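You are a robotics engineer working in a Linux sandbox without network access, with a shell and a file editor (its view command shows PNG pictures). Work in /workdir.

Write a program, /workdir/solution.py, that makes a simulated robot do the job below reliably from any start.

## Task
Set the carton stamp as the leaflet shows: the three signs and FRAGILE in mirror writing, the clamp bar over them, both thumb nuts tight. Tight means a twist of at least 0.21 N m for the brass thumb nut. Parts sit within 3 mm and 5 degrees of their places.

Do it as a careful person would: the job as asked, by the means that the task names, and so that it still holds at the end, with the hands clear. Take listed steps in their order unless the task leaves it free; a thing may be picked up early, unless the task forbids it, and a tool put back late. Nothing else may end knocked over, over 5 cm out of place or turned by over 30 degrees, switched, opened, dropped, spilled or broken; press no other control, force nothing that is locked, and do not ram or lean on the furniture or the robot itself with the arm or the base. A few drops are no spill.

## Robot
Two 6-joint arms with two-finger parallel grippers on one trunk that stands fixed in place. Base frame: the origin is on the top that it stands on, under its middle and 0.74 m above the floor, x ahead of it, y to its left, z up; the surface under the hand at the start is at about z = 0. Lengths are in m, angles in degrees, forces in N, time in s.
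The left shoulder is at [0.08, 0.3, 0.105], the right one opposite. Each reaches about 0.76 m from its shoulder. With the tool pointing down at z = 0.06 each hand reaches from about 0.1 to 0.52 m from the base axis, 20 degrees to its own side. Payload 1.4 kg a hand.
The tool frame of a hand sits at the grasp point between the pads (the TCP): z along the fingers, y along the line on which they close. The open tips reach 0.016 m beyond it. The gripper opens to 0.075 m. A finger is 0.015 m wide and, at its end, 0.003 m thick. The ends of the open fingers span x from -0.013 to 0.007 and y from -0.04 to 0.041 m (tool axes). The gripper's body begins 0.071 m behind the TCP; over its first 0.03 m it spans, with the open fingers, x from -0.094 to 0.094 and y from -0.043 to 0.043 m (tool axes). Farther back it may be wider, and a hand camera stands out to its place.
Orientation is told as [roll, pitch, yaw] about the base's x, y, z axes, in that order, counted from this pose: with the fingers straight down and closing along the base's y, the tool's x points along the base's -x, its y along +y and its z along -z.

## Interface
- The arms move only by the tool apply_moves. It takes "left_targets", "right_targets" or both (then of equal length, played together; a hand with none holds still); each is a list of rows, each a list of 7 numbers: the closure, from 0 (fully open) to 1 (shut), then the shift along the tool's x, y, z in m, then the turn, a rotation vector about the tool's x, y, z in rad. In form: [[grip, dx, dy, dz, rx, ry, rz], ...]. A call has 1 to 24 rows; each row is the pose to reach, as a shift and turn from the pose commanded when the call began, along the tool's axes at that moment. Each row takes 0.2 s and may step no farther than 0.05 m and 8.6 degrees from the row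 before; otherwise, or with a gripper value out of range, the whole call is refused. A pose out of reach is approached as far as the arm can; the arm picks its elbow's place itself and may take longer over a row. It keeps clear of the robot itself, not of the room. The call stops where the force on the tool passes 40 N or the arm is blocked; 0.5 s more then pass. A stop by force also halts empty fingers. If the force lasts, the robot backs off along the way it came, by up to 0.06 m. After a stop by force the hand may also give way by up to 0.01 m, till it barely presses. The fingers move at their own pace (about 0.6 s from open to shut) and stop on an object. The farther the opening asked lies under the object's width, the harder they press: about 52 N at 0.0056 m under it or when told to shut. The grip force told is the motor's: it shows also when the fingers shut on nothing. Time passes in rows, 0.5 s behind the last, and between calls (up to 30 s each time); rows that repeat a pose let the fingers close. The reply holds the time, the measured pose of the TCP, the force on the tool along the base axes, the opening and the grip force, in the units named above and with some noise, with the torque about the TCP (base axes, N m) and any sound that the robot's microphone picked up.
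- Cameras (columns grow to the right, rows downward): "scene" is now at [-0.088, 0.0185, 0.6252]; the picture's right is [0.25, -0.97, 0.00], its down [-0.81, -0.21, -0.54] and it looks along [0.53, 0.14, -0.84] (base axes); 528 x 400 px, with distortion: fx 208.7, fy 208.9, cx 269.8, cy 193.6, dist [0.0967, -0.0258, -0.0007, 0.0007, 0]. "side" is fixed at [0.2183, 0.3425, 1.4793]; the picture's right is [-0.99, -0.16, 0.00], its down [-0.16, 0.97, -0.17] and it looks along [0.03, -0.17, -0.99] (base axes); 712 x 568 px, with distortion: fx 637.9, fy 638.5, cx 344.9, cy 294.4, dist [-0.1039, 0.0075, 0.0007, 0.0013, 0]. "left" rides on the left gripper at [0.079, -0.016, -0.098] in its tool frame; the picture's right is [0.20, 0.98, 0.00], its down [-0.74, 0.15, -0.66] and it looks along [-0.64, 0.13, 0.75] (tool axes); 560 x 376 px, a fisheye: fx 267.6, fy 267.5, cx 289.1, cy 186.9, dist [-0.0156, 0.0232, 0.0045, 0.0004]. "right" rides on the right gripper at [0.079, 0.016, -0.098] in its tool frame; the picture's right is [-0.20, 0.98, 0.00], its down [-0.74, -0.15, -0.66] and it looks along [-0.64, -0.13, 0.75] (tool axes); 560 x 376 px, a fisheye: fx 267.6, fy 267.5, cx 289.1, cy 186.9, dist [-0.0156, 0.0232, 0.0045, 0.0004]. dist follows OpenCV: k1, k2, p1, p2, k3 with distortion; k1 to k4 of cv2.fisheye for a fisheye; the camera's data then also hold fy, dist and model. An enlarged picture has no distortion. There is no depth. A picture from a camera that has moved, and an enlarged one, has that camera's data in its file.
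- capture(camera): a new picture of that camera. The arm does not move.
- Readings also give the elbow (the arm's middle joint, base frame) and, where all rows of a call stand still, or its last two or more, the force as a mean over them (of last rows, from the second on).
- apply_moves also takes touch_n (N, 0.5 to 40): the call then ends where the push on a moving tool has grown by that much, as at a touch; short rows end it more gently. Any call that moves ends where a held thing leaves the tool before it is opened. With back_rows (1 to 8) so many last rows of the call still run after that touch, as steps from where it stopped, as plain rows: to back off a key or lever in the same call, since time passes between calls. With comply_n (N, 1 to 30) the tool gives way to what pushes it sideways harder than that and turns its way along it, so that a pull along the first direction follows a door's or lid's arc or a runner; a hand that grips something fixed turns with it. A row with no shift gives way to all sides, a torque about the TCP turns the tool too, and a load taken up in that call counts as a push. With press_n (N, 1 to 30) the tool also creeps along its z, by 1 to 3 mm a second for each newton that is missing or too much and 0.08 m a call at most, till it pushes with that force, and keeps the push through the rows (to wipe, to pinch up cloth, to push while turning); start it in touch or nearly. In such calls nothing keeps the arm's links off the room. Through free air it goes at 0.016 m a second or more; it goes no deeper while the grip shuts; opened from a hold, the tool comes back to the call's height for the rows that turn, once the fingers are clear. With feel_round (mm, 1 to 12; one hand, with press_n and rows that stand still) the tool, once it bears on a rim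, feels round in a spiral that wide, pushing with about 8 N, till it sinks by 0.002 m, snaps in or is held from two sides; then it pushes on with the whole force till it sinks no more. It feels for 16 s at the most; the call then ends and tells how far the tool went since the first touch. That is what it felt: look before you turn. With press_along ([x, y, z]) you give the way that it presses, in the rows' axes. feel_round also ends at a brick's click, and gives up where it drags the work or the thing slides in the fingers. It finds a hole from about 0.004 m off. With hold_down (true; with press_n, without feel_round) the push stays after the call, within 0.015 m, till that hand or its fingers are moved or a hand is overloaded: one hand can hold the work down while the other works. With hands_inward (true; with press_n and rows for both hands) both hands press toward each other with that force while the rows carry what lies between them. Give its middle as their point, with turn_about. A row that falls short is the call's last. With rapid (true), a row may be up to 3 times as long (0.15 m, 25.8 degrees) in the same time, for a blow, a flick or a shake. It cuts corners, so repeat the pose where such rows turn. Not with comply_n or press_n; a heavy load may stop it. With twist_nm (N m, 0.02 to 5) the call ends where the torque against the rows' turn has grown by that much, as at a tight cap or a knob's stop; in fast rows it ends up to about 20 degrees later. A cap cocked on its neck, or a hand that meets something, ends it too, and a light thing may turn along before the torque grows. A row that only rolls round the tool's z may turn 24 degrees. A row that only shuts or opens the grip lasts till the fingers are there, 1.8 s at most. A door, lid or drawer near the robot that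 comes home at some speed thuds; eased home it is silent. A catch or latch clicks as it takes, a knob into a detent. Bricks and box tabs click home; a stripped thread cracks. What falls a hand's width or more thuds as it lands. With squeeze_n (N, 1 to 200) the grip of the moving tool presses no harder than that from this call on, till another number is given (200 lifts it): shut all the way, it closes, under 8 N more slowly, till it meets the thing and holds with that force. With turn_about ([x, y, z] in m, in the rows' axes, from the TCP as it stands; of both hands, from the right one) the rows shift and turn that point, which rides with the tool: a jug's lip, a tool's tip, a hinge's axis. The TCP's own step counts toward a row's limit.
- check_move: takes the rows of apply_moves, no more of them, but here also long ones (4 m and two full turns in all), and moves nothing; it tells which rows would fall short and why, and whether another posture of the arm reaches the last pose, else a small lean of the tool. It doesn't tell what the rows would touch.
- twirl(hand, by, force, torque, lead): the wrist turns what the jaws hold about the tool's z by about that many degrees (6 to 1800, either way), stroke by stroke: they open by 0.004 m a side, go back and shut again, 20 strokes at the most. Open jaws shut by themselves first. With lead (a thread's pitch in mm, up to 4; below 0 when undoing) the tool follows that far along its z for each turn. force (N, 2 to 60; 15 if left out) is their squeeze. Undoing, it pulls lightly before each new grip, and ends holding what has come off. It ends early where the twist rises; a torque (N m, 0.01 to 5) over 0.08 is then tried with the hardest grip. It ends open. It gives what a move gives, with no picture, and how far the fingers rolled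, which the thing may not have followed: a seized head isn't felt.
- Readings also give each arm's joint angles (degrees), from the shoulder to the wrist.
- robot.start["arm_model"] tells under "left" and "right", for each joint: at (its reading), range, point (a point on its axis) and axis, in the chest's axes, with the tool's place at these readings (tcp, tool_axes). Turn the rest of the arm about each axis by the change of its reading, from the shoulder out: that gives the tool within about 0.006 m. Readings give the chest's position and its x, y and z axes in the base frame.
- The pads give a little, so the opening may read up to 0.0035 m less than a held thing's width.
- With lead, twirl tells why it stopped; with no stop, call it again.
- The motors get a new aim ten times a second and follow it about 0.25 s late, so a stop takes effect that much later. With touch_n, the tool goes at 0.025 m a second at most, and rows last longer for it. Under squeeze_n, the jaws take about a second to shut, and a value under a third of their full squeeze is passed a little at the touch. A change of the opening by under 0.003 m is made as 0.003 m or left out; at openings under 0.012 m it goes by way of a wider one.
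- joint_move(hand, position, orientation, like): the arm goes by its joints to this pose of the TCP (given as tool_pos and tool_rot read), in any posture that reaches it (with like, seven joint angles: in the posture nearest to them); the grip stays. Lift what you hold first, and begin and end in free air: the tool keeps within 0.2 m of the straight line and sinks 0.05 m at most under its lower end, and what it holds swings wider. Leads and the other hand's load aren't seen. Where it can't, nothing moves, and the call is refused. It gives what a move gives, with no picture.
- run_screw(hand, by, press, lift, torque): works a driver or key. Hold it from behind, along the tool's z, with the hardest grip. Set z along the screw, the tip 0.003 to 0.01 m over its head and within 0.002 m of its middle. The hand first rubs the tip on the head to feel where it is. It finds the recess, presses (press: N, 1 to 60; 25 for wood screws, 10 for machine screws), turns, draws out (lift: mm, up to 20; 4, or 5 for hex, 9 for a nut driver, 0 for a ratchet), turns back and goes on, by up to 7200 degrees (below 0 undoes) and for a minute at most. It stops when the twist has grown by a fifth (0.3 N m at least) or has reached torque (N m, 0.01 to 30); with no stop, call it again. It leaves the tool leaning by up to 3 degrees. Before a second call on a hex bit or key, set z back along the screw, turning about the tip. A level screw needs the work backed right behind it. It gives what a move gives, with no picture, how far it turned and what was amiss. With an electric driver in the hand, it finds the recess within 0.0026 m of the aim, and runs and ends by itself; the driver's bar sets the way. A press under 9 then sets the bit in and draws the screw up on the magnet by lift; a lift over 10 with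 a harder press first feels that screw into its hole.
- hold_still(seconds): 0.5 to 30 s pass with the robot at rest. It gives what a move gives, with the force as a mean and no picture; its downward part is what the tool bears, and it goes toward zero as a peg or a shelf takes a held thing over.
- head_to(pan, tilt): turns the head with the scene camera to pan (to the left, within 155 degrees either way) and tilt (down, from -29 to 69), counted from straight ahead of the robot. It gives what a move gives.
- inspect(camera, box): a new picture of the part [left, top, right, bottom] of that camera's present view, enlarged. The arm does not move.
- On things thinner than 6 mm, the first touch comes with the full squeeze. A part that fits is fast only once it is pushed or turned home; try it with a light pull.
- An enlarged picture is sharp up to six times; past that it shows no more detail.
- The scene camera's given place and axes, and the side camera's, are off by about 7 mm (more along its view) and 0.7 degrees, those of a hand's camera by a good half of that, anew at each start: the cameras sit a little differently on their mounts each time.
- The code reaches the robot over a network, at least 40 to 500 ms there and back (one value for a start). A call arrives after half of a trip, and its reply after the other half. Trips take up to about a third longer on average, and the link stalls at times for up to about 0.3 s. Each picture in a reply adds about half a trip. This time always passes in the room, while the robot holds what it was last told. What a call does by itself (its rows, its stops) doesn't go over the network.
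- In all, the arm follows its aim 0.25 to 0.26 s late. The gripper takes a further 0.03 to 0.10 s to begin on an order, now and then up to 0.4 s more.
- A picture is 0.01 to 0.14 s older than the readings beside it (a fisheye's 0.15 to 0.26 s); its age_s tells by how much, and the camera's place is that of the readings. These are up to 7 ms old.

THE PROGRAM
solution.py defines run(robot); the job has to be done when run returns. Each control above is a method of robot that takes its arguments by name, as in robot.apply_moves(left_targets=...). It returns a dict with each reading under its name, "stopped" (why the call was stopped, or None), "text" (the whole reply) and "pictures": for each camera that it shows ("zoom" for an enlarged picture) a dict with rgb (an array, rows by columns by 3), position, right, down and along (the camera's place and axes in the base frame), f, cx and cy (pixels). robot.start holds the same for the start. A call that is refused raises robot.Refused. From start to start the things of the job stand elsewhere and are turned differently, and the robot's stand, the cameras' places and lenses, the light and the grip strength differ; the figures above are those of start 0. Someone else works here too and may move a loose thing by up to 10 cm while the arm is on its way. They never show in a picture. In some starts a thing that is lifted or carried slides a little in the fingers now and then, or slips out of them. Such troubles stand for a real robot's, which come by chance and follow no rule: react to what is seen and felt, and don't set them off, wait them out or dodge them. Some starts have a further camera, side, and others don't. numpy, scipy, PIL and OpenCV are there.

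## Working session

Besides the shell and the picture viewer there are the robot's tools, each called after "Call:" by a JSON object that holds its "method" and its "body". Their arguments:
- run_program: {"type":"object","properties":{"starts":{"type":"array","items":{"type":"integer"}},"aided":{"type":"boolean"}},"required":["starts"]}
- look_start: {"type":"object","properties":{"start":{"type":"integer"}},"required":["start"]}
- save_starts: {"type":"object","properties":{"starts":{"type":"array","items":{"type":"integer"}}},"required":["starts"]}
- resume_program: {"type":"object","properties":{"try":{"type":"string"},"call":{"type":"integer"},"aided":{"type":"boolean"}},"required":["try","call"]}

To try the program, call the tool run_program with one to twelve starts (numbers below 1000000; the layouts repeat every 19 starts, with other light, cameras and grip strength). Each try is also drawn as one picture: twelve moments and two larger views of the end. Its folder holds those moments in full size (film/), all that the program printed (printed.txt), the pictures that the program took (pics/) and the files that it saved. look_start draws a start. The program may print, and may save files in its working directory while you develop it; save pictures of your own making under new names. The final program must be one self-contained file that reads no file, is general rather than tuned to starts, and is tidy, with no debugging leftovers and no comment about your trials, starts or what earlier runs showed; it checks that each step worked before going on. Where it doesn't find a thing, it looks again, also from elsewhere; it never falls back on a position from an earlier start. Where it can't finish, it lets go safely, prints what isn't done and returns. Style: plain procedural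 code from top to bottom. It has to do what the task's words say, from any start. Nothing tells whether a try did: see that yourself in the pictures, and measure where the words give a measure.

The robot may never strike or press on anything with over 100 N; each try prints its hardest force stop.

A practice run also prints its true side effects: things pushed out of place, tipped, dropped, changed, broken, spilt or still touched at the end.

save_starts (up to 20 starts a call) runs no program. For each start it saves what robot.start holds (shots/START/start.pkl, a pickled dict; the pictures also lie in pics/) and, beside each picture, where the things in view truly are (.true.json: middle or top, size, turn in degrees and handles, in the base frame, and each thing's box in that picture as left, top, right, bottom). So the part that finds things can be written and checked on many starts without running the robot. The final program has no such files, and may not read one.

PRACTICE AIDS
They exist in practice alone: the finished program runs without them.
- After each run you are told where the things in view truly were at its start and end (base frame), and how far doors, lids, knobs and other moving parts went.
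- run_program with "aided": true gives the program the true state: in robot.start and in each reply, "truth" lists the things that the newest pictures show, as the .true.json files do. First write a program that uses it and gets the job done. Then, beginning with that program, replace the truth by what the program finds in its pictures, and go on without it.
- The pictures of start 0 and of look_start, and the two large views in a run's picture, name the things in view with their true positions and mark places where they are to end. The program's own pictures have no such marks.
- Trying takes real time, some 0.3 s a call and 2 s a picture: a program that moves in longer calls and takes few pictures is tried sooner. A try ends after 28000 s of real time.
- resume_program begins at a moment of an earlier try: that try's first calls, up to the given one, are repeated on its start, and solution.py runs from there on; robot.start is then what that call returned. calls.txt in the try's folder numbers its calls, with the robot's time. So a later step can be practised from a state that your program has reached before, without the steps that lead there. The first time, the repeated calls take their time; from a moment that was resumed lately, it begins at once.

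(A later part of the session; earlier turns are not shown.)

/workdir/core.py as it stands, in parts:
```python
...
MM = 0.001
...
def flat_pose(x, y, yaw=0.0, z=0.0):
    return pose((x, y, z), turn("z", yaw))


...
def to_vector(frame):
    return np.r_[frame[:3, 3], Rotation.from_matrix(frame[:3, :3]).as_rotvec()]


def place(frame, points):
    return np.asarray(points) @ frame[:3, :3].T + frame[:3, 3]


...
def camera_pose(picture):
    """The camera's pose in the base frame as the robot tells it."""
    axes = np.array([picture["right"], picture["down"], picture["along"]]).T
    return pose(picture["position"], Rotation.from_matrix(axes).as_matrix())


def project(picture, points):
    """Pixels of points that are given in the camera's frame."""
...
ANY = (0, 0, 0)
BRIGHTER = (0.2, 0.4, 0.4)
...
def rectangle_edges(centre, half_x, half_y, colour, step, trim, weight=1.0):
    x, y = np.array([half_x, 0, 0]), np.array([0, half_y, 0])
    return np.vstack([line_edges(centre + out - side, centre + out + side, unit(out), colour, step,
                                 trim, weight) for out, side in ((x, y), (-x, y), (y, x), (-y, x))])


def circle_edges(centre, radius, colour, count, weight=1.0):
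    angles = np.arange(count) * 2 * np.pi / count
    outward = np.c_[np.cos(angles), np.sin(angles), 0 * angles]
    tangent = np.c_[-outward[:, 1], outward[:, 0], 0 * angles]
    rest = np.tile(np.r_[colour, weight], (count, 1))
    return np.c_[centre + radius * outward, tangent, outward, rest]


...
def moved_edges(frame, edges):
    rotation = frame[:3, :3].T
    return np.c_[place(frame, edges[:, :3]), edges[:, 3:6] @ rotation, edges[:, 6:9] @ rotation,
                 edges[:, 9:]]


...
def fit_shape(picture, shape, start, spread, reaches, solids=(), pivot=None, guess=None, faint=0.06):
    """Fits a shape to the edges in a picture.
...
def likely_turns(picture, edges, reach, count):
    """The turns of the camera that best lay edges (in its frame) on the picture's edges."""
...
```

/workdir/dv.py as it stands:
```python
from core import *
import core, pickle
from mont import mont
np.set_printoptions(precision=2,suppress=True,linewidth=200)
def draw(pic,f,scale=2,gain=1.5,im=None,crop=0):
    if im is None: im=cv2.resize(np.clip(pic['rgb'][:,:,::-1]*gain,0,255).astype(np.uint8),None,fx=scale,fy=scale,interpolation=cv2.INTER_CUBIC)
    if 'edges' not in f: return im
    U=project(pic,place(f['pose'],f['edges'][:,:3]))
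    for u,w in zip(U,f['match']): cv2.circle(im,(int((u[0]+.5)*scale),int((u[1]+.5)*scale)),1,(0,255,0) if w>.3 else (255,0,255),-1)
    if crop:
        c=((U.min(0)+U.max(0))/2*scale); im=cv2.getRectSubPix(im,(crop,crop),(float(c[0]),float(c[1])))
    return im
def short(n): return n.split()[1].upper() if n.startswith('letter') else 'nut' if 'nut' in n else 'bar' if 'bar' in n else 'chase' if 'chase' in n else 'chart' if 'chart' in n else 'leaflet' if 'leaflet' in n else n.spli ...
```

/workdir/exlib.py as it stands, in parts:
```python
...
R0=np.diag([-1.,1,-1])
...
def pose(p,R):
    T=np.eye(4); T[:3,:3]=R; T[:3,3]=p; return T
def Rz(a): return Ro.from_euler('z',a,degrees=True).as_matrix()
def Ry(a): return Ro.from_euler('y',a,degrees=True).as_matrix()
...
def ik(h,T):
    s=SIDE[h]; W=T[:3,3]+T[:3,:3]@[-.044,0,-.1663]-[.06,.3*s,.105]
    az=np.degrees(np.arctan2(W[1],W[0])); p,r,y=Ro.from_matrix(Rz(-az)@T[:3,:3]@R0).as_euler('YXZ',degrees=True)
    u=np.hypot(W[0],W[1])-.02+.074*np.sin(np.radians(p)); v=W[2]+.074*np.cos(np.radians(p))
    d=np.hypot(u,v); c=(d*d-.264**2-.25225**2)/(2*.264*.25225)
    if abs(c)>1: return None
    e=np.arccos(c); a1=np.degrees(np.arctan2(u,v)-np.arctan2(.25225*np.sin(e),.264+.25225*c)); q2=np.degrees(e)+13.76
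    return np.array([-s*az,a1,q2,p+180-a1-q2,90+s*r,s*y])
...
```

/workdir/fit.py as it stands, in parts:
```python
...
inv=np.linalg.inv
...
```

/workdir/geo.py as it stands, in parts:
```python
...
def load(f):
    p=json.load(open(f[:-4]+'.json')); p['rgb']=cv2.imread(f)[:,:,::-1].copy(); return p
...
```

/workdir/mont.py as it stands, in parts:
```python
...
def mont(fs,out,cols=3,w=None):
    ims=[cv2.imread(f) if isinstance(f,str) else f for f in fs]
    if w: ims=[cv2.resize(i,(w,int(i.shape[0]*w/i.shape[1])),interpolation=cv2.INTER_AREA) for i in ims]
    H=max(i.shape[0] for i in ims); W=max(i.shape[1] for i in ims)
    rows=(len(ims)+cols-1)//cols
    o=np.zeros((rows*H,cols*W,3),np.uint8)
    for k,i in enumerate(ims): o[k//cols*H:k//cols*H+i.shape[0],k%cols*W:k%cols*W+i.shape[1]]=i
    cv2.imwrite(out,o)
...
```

```bash
cd /workdir && cat solution.py && cat src/p2_shapes.py && cat km.py && cat mont.py && cat dev_truth.py && ls runs runs/009_start15 && cat runs/009_start15/printed.txt | head -50
```

```text
import sys; sys.path.insert(0,'/workdir')
from exlib import *
from geo import proj
def zoomat(h,c,w,tag):
    p=S['robot'].start['pictures'][h] if h in('side','scene') else snap(h,tag=tag+'_raw'); u=proj(p,np.array(c)); H,W=p['rgb'].shape[:2]
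    u=np.clip(u,[w,w],[W-1-w,H-1-w])
    r=S['robot'].inspect(camera=h,box=[int(u[0]-w),int(u[1]-w),int(u[0]+w),int(u[1]+w)])
    S['log'].append(dict(p=r['pictures']['zoom'],h=h,tag=tag,r={k:v for k,v in S['r'].items() if k!='pictures'}))
def aim(h,c,yaw,pitch,dist):
    R=Rz(yaw)@Ry(pitch)@R0; P=np.array(c)-R@(np.array([.079,0,-.098])+Ry(17)@np.array([-.64,0,.75])*dist); T=pose(P,R); print(P,margin(h,T)); jgo(h,T)
def run(robot):
    init(robot)
    for h in SIDE:
        T=pose([0.22,SIDE[h]*0.52,0.12],Rz(SIDE[h]*40)@Ry(15)@R0); jgo(h,T)
        for g in(0,.467,.733,1,0):
            go(h,T,g,rest=5); snap(h,tag='fing_raw'); snap(h,[170,90,400,320],tag='fing'); print(h,g,brief(h))
    h='right'
    for yaw,pitch in((-45,0),(45,0)):
        T=pose([0.3,-.25,0.3],Rz(yaw)@Ry(pitch)@R0)
        p=robot.start['pictures']['scene']; v=T[:3,3]-p['position']; v/=np.linalg.norm(v); z=np.array([0,0,-1.]); z=z-v*(z@v); z/=np.linalg.norm(z)
        x=-v if yaw<0 else np.cross(v,z)
        for sg in(1,-1):
            R=np.array([x*sg,np.cross(z,x*sg),z]).T; U=pose(T[:3,3],R); print('m',margin(h,U))
            if margin(h,U)>1:
                jgo(h,U); robot.hold_still(seconds=.5); zoomat('scene',U[:3,3]-z*.05,45,'grip'); break
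    jgo(h,pose([0.22,-0.52,0.15],Rz(-40)@R0))
    h='left'
    aim(h,[.471,.045,.008],-40,-20,.19); zoomat(h,[.471,.045,.008],70,'knob')
    aim(h,[.502,.17,.004],-10,-15,.19); zoomat(h,[.502,.17,.004],70,'hole')
    aim(h,[.32,.078,.02],-70,-25,.2); zoomat(h,[.32,.078,.02],70,'stud')
    aim(h,[.295,.01,.012],-30,-25,.2); zoomat(h,[.295,.01,.012],100,'pocket')
    jgo(h,pose([0.22,0.52,0.15],Rz(40)@R0))
    for c in([.471,.045,.008],[.502,.17,.004],[.44,-.08,.004]): zoomat('side',c,45,'bar')
    zoomat('side',[.471,.045,.008],75,'barall')
    robot.head_to(pan=0,tilt=55); snap('scene',tag='scene') if 0 else None
    r=robot.capture(camera='scene'); S['log'].append(dict(p=r['pictures']['scene'],tag='scene'))
    save()
# ---------------------------------------------------------------- the parts

# Outlines of the red faces in mm (right, up) as seen from above; holes run clockwise.
GLYPHS = {
    "F": [[(6.5, 9), (-6.6, 9), (-6.6, 5.7), (3.2, 5.7), (3.2, 1.65), (-4.6, 1.65), (-4.6, -1.65), (3.2, -1.65), (3.2, -9), (6.5, -9)]],
    "R": [[(6.6,9),(-0.4,9),(-2.6,8.6),(-4.4,7.6),(-6.0,6.1),(-6.9,4.3),(-6.9,2.6),(-6.2,0.7),(-4.9,-0.8),(-3.1,-1.7),(-6.9,-7.7),(-4.2,-9.4),(0.3,-2.2),(3.4,-2.2),(3.4,-9),(6.6,-9)],
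          [(3.4,1.1),(-0.4,1.1),(-2.4,1.7),(-3.5,2.9),(-3.5,4.0),(-2.3,5.2),(-0.4,5.7),(3.4,5.7)]],
    "A": [[(1.5,9.4),(-1.5,9.4),(-7.5,-8.2),(-4.4,-9.2),(-2.9,-4.4),(2.9,-4.4),(4.4,-9.2),(7.5,-8.2)],[(1.75,-1.1),(-1.75,-1.1),(0,4.5)]],
    "G": [[(-5.8,5.9),(-3.6,3.6),(-1.6,5.3),(0,5.7),(1.6,5.2),(3.1,3.6),(3.9,1.2),(3.9,-1.2),(3.1,-3.6),(1.6,-5.2),(0,-5.7),(-1.5,-5.2),(-2.8,-3.8),(-3.6,-1.9),(0,-1.9),(0,1.4),(-6.9,1.4),(-6.7,-2.7),(-5.8,-5.3),(-4.2,-7.3),(-2.2,-8.6),(0,-8.9),(2.2,-8.6),(4.2,-7.4),(5.8,-5.4),(6.8,-2.8),(7.1,0),(6.8,2.8),(5.8,5.4),(4.2,7.4),(2.2,8.6),(0,9),(-2,8.7),(-4,7.7)]],
    "I": [[(4.1,9),(-4.1,9),(-4.1,5.7),(-1.65,5.7),(-1.65,-5.7),(-4.1,-5.7),(-4.1,-9),(4.1,-9),(4.1,-5.7),(1.65,-5.7),(1.65,5.7),(4.1,5.7)]],
    "L": [[(6.5,9),(3.2,9),(3.2,-5.7),(-6.6,-5.7),(-6.6,-9),(6.5,-9)]],
    "E": [[(6.5,9),(-6.6,9),(-6.6,5.7),(3.2,5.7),(3.2,1.65),(-4.6,1.65),(-4.6,-1.65),(3.2,-1.65),(3.2,-5.7),(-6.6,-5.7),(-6.6,-9),(6.5,-9)]],
    "K": [[(6.1,9),(2.8,9),(2.8,2.1),(-5.5,9.4),(-7.6,6.9),(0,0.1),(-7.6,-6.9),(-5.5,-9.4),(2.8,-2.1),(2.8,-9),(6.1,-9)]],
    "P": [[(6.5,9),(-1.1,9),(-3.2,8.6),(-5.0,7.6),(-6.5,6.0),(-7.3,4.3),(-7.3,2.6),(-6.6,0.8),(-5.1,-0.8),(-3.2,-1.8),(-1.1,-2.2),(3.2,-2.2),(3.2,-9),(6.5,-9)],
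          [(3.2,1.1),(-1,1.1),(-2.8,1.7),(-4,2.9),(-4,4),(-2.8,5.2),(-1,5.7),(3.2,5.7)]],
    "glass": [[(7.5,15),(-7.5,15),(-7.5,6.5),(-7.1,3.4),(-5.8,0.5),(-3.9,-1.6),(-1.5,-2.7),(-1.5,-10.5),(-7.5,-15),(7.5,-15),(1.5,-10.5),(1.5,-2.7),(3.9,-1.6),(5.8,0.5),(7.1,3.4),(7.5,6.5)]],
    "umbrella": [[(15,2),(14.3,5.7),(12.1,9.1),(8.8,11.7),(5.1,13.3),(1.5,13.9),(1.4,15.7),(0,16.5),(-1.4,15.7),(-1.5,13.9),(-5.1,13.3),(-8.8,11.7),(-12.1,9.1),(-14.3,5.7),(-15,2),(-1.5,2),(-1.5,-10),(-0.7,-12.7),(1.3,-14.4),(3.8,-14.9),(6.3,-14.3),(8.2,-12.4),(8.9,-9.6),(7.4,-8.3),(6,-9.4),(5.3,-11.2),(3.8,-11.9),(2.2,-11.3),(1.5,-9.8),(1.5,2)]],
    "arrows": [[(-7.5,15),(-13.5,4),(-9.75,4),(-9.75,-9),(-5.25,-9),(-5.25,4),(-1.5,4)],[(7.5,15),(1.5,4),(5.25,4),(5.25,-9),(9.75,-9),(9.75,4),(13.5,4)],[(14,-11.5),(-14,-11.5),(-14,-15),(14,-15)]],
}
SIGNS = ("glass", "umbrella", "arrows")
WORD = "FRAGILE"

# A block's frame: x toward the top of its glyph, y to the left, z up from its sole.
SHOULDER_Z, FACE_Z, GLYPH_Z, FOOT_ROUND = 9.5 * MM, 25 * MM, 28 * MM, 1.5 * MM

import pickle,numpy as np
from fit import *
from exlib import *
from scipy.optimize import least_squares
np.set_printoptions(precision=2,suppress=True,linewidth=200)
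for run in('runs/006_start3','runs/006_start9'):
  O=pickle.load(open(run+'/fits.pkl','rb'))
  for h in SIDE:
    D=[o for o in O if o['h']==h and o['tag']=='pose' and o['score']>.5]
    Q=np.array([ik(h,o['tcp']) for o in D]); dq=Q-np.array([ik(h,o['cmd']) for o in D])
    print(run,h,len(D),'q-cmd max',dq.max(0),'min',dq.min(0),'abs med',np.median(abs(dq),0))
    mv=np.sign(np.vstack([Q[:1]*0,np.diff(Q,axis=0)]))
    for name,use in [('off+cam',[0,1]),('+sag',[0,1,2]),('+play',[0,1,2,3]),('+gain',[0,1,2,3,4]),('+base',[0,1,2,3,5]),('all',[0,1,2,3,4,5])]:
        sg=np.array([[2]*6,[4,4,4,.5,.5,.5],[1]*6,[.3]*6,[1]*6,[5,5,5,1,1,1]],float)
        for k in range(6):
            if k not in use: sg[k]=1e-6
        def res(z,full=False):
            x=z.reshape(6,6)*sg; r=[]
            for o,q,m in zip(D,Q,mv):
                T=fk(h,q); a=np.radians([q[1],q[1]+q[2]-13.76,q[1]+q[2]+q[3]]); s=np.sin(a)
                g=np.array([0,s[0]+.6*s[1],s[1],s[2],np.radians(q[4]-90),0])
                Tt=twist(x[5]*[.001,.001,.001,.01745,.01745,.01745])@fk(h,q+x[0]+x[2]*g+x[3]*m+x[4]*np.radians(q-Q.mean(0)))
                Cm=inv(o['tcp'])@o['C']; Cm=Cm@twist(x[1]*[.001,.001,.001,.01745,.01745,.01745])
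                Tm=o['Ct']@inv(Cm)
                r.append(np.r_[(Tm-Tt)[:3,3]*1000,np.degrees(untwist(Tm@inv(Tt))[3:])])
            r=np.array(r)
            if full: return r,x
            return np.r_[(r/[.5,.5,.5,.15,.15,.15]).ravel(),z]
        z=least_squares(res,np.zeros(36),loss='soft_l1').x; r,x=res(z,True)
        print('  ',name,1.48*np.median(abs(r),0), x[0] if name!='all' else '\n'+str(x))
import sys,cv2,numpy as np
def mont(fs,out,cols=3,w=None):
    ims=[cv2.imread(f) if isinstance(f,str) else f for f in fs]
    if w: ims=[cv2.resize(i,(w,int(i.shape[0]*w/i.shape[1])),interpolation=cv2.INTER_AREA) for i in ims]
    H=max(i.shape[0] for i in ims); W=max(i.shape[1] for i in ims)
    rows=(len(ims)+cols-1)//cols
    o=np.zeros((rows*H,cols*W,3),np.uint8)
    for k,i in enumerate(ims): o[k//cols*H:k//cols*H+i.shape[0],k%cols*W:k%cols*W+i.shape[1]]=i
    cv2.imwrite(out,o)
if __name__=='__main__':
    mont(sys.argv[3:],'v/a.png',int(sys.argv[1]),int(sys.argv[2]))
import json,glob,pickle
def truth(i):
    d={}
    for f in glob.glob(f'shots/{i}/pics/*.true.json'):
        for t in json.load(open(f))['things']:
            d[(t['name'],tuple(t['centre']))]=t
    return list(d.values())
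if __name__=='__main__':
  for i in range(19):
    s=pickle.load(open(f'shots/{i}/start.pkl','rb'))
    print(i,list(s['pictures']),s['left_tool_pos'],s['right_tool_pos'],s['head pan, tilt'], s['arm_model']['left']['point'][0], s['arm_model']['right']['point'][0], s['chest position'], s['pictures']['scene']['position'])
    print('   ','; '.join(f"{t['name'].replace(' type block','').replace('letter ','').replace('brass thumb ','').replace('carton stamp ','')} {t['centre'][0]:.2f},{t['centre'][1]:.2f},{t['yaw']:.0f}" for t in sorted(truth(i),key=lambda t:t['name'])))
runs:
002_start1
003_start1
004_start0
005_start15
006_start3
006_start9
007_start9
008_start15
009_start15

runs/009_start15:
calls.txt
film
film.png
log.pkl
pics
printed.txt
solution.py
jgo err [24.7 -8.6 -6.2]
left 0 t=5.0 p=[0.2446, 0.5113, 0.1138] r=[0.1, 13.4, 37.0] F=[2.8, 2.3, -0.1] M=[0.0, -0.03, 0.02] w=0.075 gf=0.0 stop=None
left 0.467 t=7.7 p=[0.2441, 0.5113, 0.1136] r=[0.1, 13.5, 37.1] F=[3.0, 3.2, 1.0] M=[0.03, -0.06, 0.01] w=0.0399 gf=0.1 stop=None
left 0.733 t=10.4 p=[0.2433, 0.5108, 0.1136] r=[0.0, 13.6, 36.7] F=[2.9, 3.0, 0.0] M=[0.0, -0.04, 0.04] w=0.0199 gf=0.1 stop=None
left 1 t=13.2 p=[0.2432, 0.5107, 0.1136] r=[0.0, 13.6, 36.8] F=[2.4, 1.8, 0.3] M=[0.03, -0.01, 0.01] w=0.0 gf=40.2 stop=None
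left 0 t=16.3 p=[0.2431, 0.5107, 0.1136] r=[0.0, 13.6, 36.8] F=[1.8, 1.8, 0.0] M=[0.03, -0.05, 0.02] w=0.075 gf=0.0 stop=None
jgo err [23.8  8.6 -6.4]
right 0 t=22.0 p=[0.2437, -0.5114, 0.1136] r=[0.0, 13.6, -36.9] F=[2.7, -2.5, 1.2] M=[-0.02, -0.02, -0.06] w=0.075 gf=0.1 stop=None
right 0.467 t=24.7 p=[0.2432, -0.5108, 0.1138] r=[0.0, 13.8, -36.8] F=[2.7, -2.4, 0.5] M=[-0.02, -0.01, -0.04] w=0.0399 gf=0.0 stop=None
right 0.733 t=27.4 p=[0.2433, -0.5106, 0.1138] r=[0.0, 13.8, -36.7] F=[2.5, -2.2, 1.2] M=[0.03, -0.01, 0.02] w=0.0199 gf=0.0 stop=None
right 1 t=30.2 p=[0.2433, -0.5105, 0.1138] r=[0.0, 13.8, -36.7] F=[3.2, -1.2, -0.2] M=[0.01, -0.05, 0.01] w=0.0 gf=40.9 stop=None
right 0 t=33.1 p=[0.2427, -0.5102, 0.1142] r=[0.0, 13.8, -36.7] F=[2.1, -2.6, 1.2] M=[0.02, 0.01, -0.01] w=0.0743 gf=0.1 stop=None
m -99
m -99
m -59.972458314135565
m -99
jgo err [20.4 10.3 -3.9]
[0.45480771 0.05858695 0.07887037] 32.069868438032614
jgo err [ -8.4 -18.5  -5.5]
[0.48734573 0.17258394 0.07644295] 26.521938014326977
jgo err [ -0.4 -27.1  -2.5]
[0.30816085 0.11052781 0.09529473] 40.429004613066994
jgo err [ -1.7 -12.  -10.4]
[0.26502221 0.02730769 0.08729473] 44.60776729668271
jgo err [-10.2  -6.6 -12.7]
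jgo err [ 18.9 -11.9  -3.7]
```

View /workdir/start0/pics/000_scene.png

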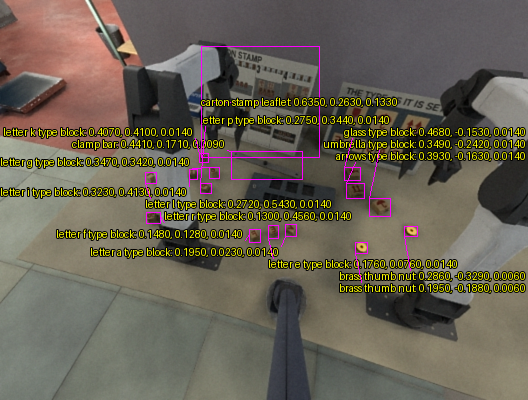

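```bash
cd /workdir && head -c 2500 runs/009_start15/calls.txt; python3 - <<'P'
import pickle,numpy as np,cv2
from mont import mont
L=pickle.load(open('runs/009_start15/log.pkl','rb'))
for i,l in enumerate(L): print(i,l['tag'],l.get('h'),l['p']['rgb'].shape)
print(L[0]['r']['text'])
g=lambda l,k=1.5:np.clip(l['p']['rgb'][:,:,::-1]*k,0,255).astype(np.uint8)
mont([g(l) for l in L if l['tag']=='fing'][:4]+[g(L[0]),g(L[4])],'v/a.png',3,480)
P
```

```text
1 3.1 s apply_moves
2 5.0 s apply_moves
3 5.2 s capture
4 5.5 s inspect
5 7.7 s apply_moves
6 7.9 s capture
7 8.2 s inspect
8 10.4 s apply_moves
9 10.7 s capture
10 11.0 s inspect
11 13.2 s apply_moves
12 13.4 s capture
13 13.7 s inspect
14 16.3 s apply_moves
15 16.5 s capture
16 16.8 s inspect
17 20.1 s apply_moves
18 22.0 s apply_moves
19 22.2 s capture
20 22.5 s inspect
21 24.7 s apply_moves
22 24.9 s capture
23 25.2 s inspect
24 27.4 s apply_moves
25 27.6 s capture
26 28.0 s inspect
27 30.2 s apply_moves
28 30.4 s capture
29 30.7 s inspect
30 33.1 s apply_moves
31 33.3 s capture
32 33.6 s inspect
33 35.4 s apply_moves
34 39.7 s apply_moves
35 39.9 s capture
36 40.2 s inspect
37 42.5 s apply_moves
38 42.7 s capture
39 43.0 s inspect
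40 46.4 s apply_moves
41 46.6 s capture
42 46.9 s inspect
43 50.4 s apply_moves
44 50.6 s capture
45 50.9 s inspect
46 55.7 s apply_moves
47 57.0 s apply_moves
48 57.2 s inspect
49 57.5 s inspect
50 57.9 s inspect
51 58.2 s inspect
52 59.5 s head_to
53 59.7 s capture
0 fing_raw left (376, 560, 3)
1 fing left (560, 560, 3)
2 fing_raw left (376, 560, 3)
3 fing left (560, 560, 3)
4 fing_raw left (376, 560, 3)
5 fing left (560, 560, 3)
6 fing_raw left (376, 560, 3)
7 fing left (560, 560, 3)
8 fing_raw left (376, 560, 3)
9 fing left (560, 560, 3)
10 fing_raw right (376, 560, 3)
11 fing right (560, 560, 3)
12 fing_raw right (376, 560, 3)
13 fing right (560, 560, 3)
14 fing_raw right (376, 560, 3)
15 fing right (560, 560, 3)
16 fing_raw right (376, 560, 3)
17 fing right (560, 560, 3)
18 fing_raw right (376, 560, 3)
19 fing right (560, 560, 3)
20 knob_raw left (376, 560, 3)
21 knob left (560, 560, 3)
22 hole_raw left (376, 560, 3)
23 hole left (560, 560, 3)
24 stud_raw left (376, 560, 3)
25 stud left (560, 560, 3)
26 pocket_raw left (376, 560, 3)
27 pocket left (560, 560, 3)
28 bar side (571, 712, 3)
29 bar side (571, 712, 3)
30 bar side (571, 712, 3)
31 barall side (571, 712, 3)
32 scene None (400, 528, 3)
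clock: 5.0
left_tool_pos: [0.2446, 0.5113, 0.1138]
left_tool_rot: [0.1, 13.4, 37.0]
left_force: [2.8, 2.3, -0.1]
left_mean force: [2.75, 2.32, 0.56]
left_torque: [0.0, -0.03, 0.02]
left_grip_width: 0.075
left_grip_force: 0.0
left_joint angles: [-46.2, 23.5, 0.0, 82.4, 87.3, 92.3, -8.9]
left_elbow: [0.147, 0.39, 0.347]
right_tool_pos: [0.3978, -0.2955, 0.1192]
right_tool_rot: [0.3, 1.7, -0.2]
right_force: [-0.2, -0.1, -0.6]
right_mean force: [-0.09, 0.18, -0.12]
right_torque: [0.0, 0.05, 0.0]
right_grip_width: 0.075
right_grip_force: 0.0
right_joint angles: [0.5, 26.3, 0.0, 73.7, 81.6, 89.6, 0.7]
right_elbow: [0.1971, -0.299, 0.342]
left joints allow a turn about the tool's z of: [110.0, -130.0]
chest position: [-0.0, -0.0001, 0.1051]
chest axes: [[1.0, 0.0, 0.0], [0.0, 1.0, 0.0], [0.0, 0.0, 1.0]]
head pan, tilt: [3.2, 56.0]
```

View /workdir/v/a.png

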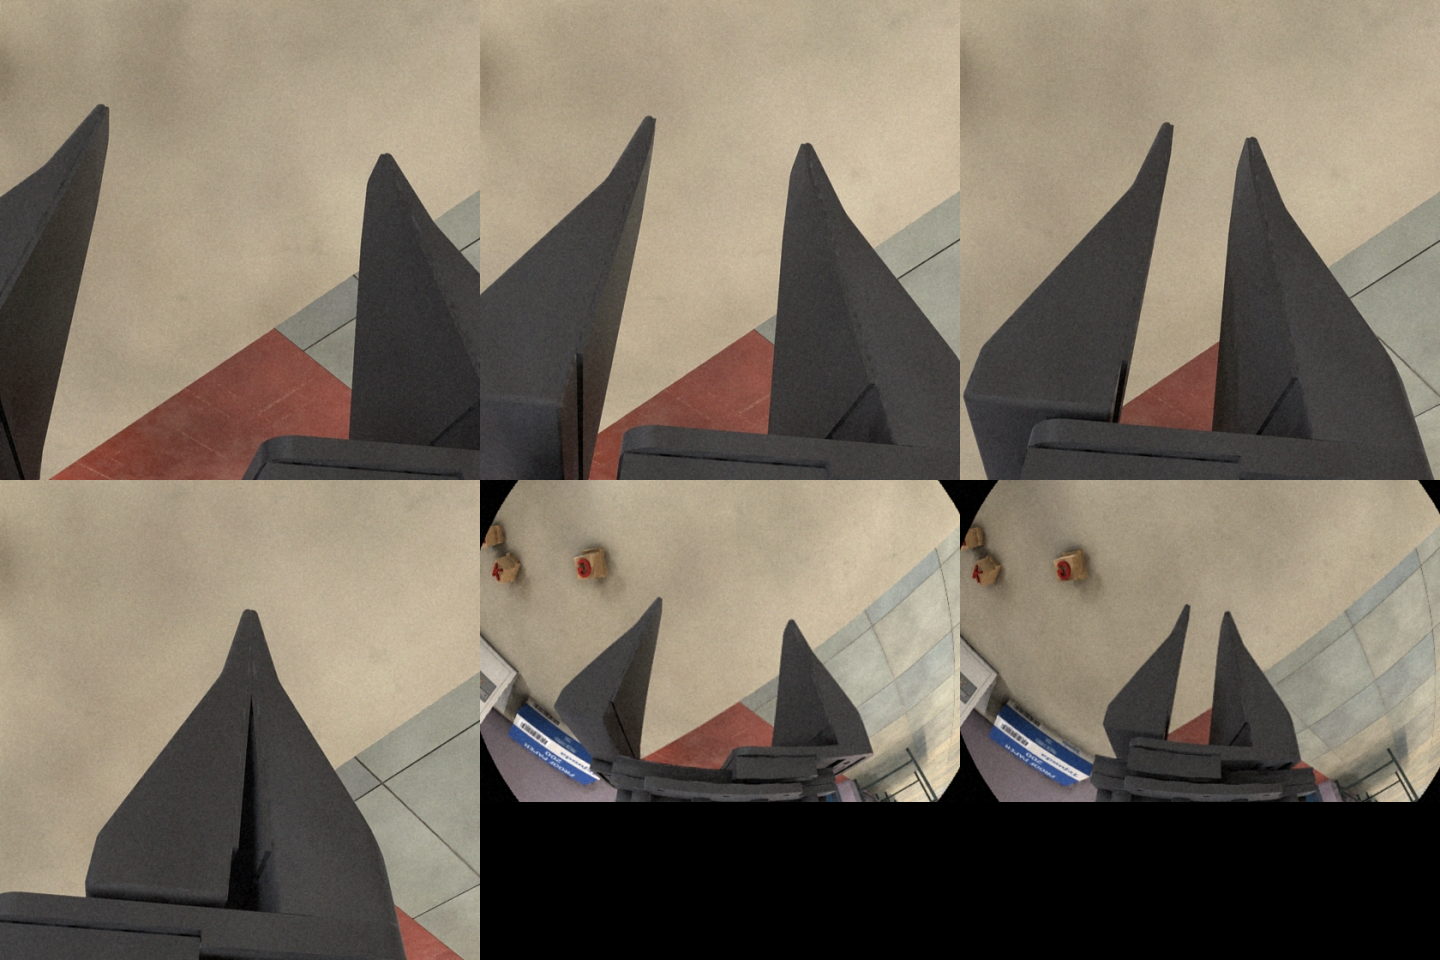

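```bash
cd /workdir && python3 - <<'P'
from exlib import *
T=pose([0.22,0.52,0.12],Rz(40)@Ry(15)@R0); print(ik('left',T))
import pickle,numpy as np,cv2
from mont import mont
L=pickle.load(open('runs/009_start15/log.pkl','rb'))
g=lambda l,k=1.5:np.clip(l['p']['rgb'][:,:,::-1]*k,0,255).astype(np.uint8)
mont([g(L[i],1.8) for i in (21,23,25,27)]+[g(L[i],1.4) for i in (28,31)],'v/a.png',3,520)
P
```

```text
[-50.64312985  22.81046409  82.66410915  89.27872343  92.7398742
 -10.28835129]
```

View /workdir/v/a.png

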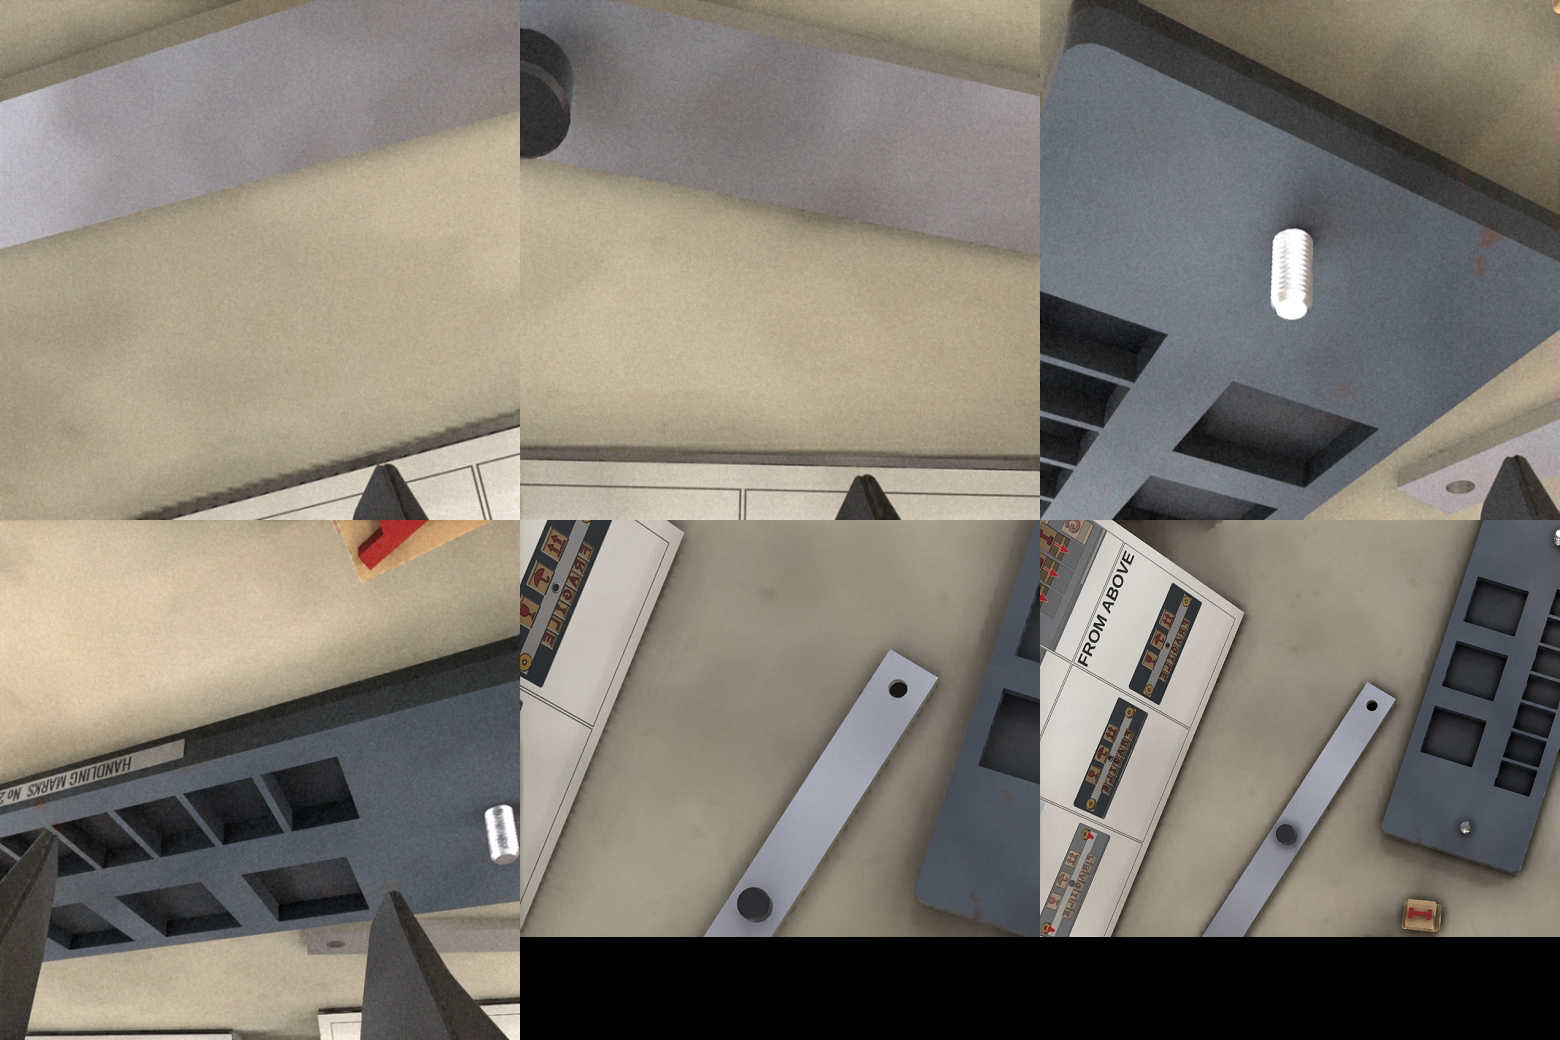

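```bash
cd /workdir && cat ch1.py | head -60; cat > m1.py <<'P'
from dv import *
L=pickle.load(open('runs/009_start15/log.pkl','rb'))
POCK=[(26.05,y,22.25,20.25) for y in(58,0,-58)]+[(-33.07,25.4*k,15.25,11.25) for k in range(-3,4)]
def rims(eye): return np.vstack([rectangle_edges(np.array([x,y,12])*MM,a*MM,b*MM,BRIGHTER,2*MM,1.5*MM) for x,y,a,b in POCK])
W=flat_pose(.327,-.05)
ims=[]
for i in(24,26):
    p=L[i]['p']; C=camera_pose(p); T0=inv(C)@W
    E=moved_edges(T0,rims(0))
    best=None
    for t in likely_turns(p,E,45,5):
        f=fit_shape(p,rims,t@T0,[.01,.01,.01,3,3,3],[6,4,3,2,2])
        if best is None or f['met']>best['met']: best=f
    print(best['share'],best['met'])
    z=L[i+1]['p']; Tz=inv(camera_pose(z))@C@best['pose']
    f=fit_shape(z,rims,Tz,[.002,.002,.002,1,1,1],[8,5,3,2]); print(f['share'],to_vector(inv(Tz)@f['pose'])*[1e3,1e3,1e3,57,57,57])
    L[i+1]['T']=f['pose']
    im=draw(z,f,2,2.5)
    def pl(P,c): 
        U=(project(z,place(f['pose'],np.array(P)*MM))+.5)*2
        for u in U: cv2.circle(im,(int(u[0]),int(u[1])),1,c,-1)
    for x,y,a,b in POCK: pl(rectangle_edges(np.array([x,y,3.]),a,b,ANY,2,0)[:,:3],(0,255,255))
    for zz in(0,12): pl(rectangle_edges(np.array([0,0,zz*1.]),59,150,ANY,2,0)[:,:3],(255,255,0))
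    for zz in(12,31): pl(circle_edges(np.array([-7,128.5,zz]),4,ANY,30)[:,:3],(0,0,255))
    ims.append(im)
pickle.dump(L,open('v/m1.pkl','wb'))
mont(ims,'v/a.png',2,900)
P
python3 m1.py
```

```text
from fit import *
from exlib import pose,rot,fk,ik
import pickle,sys
from mont import mont
pk=[(.02605,y,.02225,.02025) for y in(.058,0,-.058)]+[(-.03307,.0254*k,.01525,.01125) for k in range(-3,4)]
E1=np.vstack([rect(*p,0,.004,.002) for p in pk]); E2=rect(0,0,.059,.15,0,.008,.008)
E=np.vstack([E1,E2]); pol=np.r_[np.ones(len(E1)),np.zeros(len(E2))]; wt=np.r_[np.ones(len(E1)),np.ones(len(E2))*.2]
def okmask(p):
    h,w=p['rgb'].shape[:2]; ok=np.zeros((h,w),np.float32); ok[3:-3,3:-3]=1
    if p.get('model')=='fisheye':
        v,u=np.mgrid[:h,:w]; ok[np.hypot(u-p['cx'],v-p['cy'])>280]=0; ok[300:]=0
    return ok
def chase(p,y0,tcp,C=None):
    img=cv2.GaussianBlur(p['rgb'].astype(np.float32)@np.float32([.2,.4,.4]),(0,0),0.7); ok=okmask(p)
    C=campose(p) if C is None else C
    T0=inv(C)@pose([.327,y0,.012],np.eye(3)); best=None
    for s in best_shifts(p,img,ok,T0,E,pol,int(p['f']*.15)):
        T1=twist([0,0,0,-s[1]/p['f'],s[0]/p['f'],0])@T0
        f=fit_edges(p,img,ok,T1,E,pol,inv(C)@tcp,[.01]*3+[.06]*3,[12,8,5,3,2],wt=wt)
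        if best is None or f['W'].sum()>best['W'].sum(): best=f
    return best
if __name__=='__main__':
  np.set_printoptions(precision=1,suppress=True,linewidth=200)
  for run in sys.argv[1:]:
    L=pickle.load(open(run+'/log.pkl','rb')); ims=[]; out=[]
    for k,l in enumerate(L):
        p=l['p']; h=l['h']; tcp=pose(l['r'][h+'_tool_pos'],rot(l['r'][h+'_tool_rot']))
        f=chase(p,l['tag'][1],tcp); Ct=pose([.327,l['tag'][1],.012],np.eye(3))@inv(f['T']); Tt=Ct@inv(campose(p))@tcp
        out.append(dict(h=h,tag=l['tag'][0],Ct=Ct,C=campose(p),tcp=tcp,Tt=Tt,cmd=l['cmd'],score=f['score'],q=np.delete(l['r'][h+'_joint angles'],2),F=l['r'][h+'_force']))
        if k%8==0: ims.append(draw(p,f,1))
    pickle.dump(out,open(run+'/fits.pkl','wb'))
    mont(ims[:12],'v/a.png',4,480)
0.6743908505181009 388.4491298984261
0.8853420391944951 [ 1.21 -0.29  0.74 -0.2  -0.12  0.15]
0.8549924931026928 492.47567602715105
0.8474861832796099 [ 0.05  0.52  0.59  0.01 -0.19  0.13]
```

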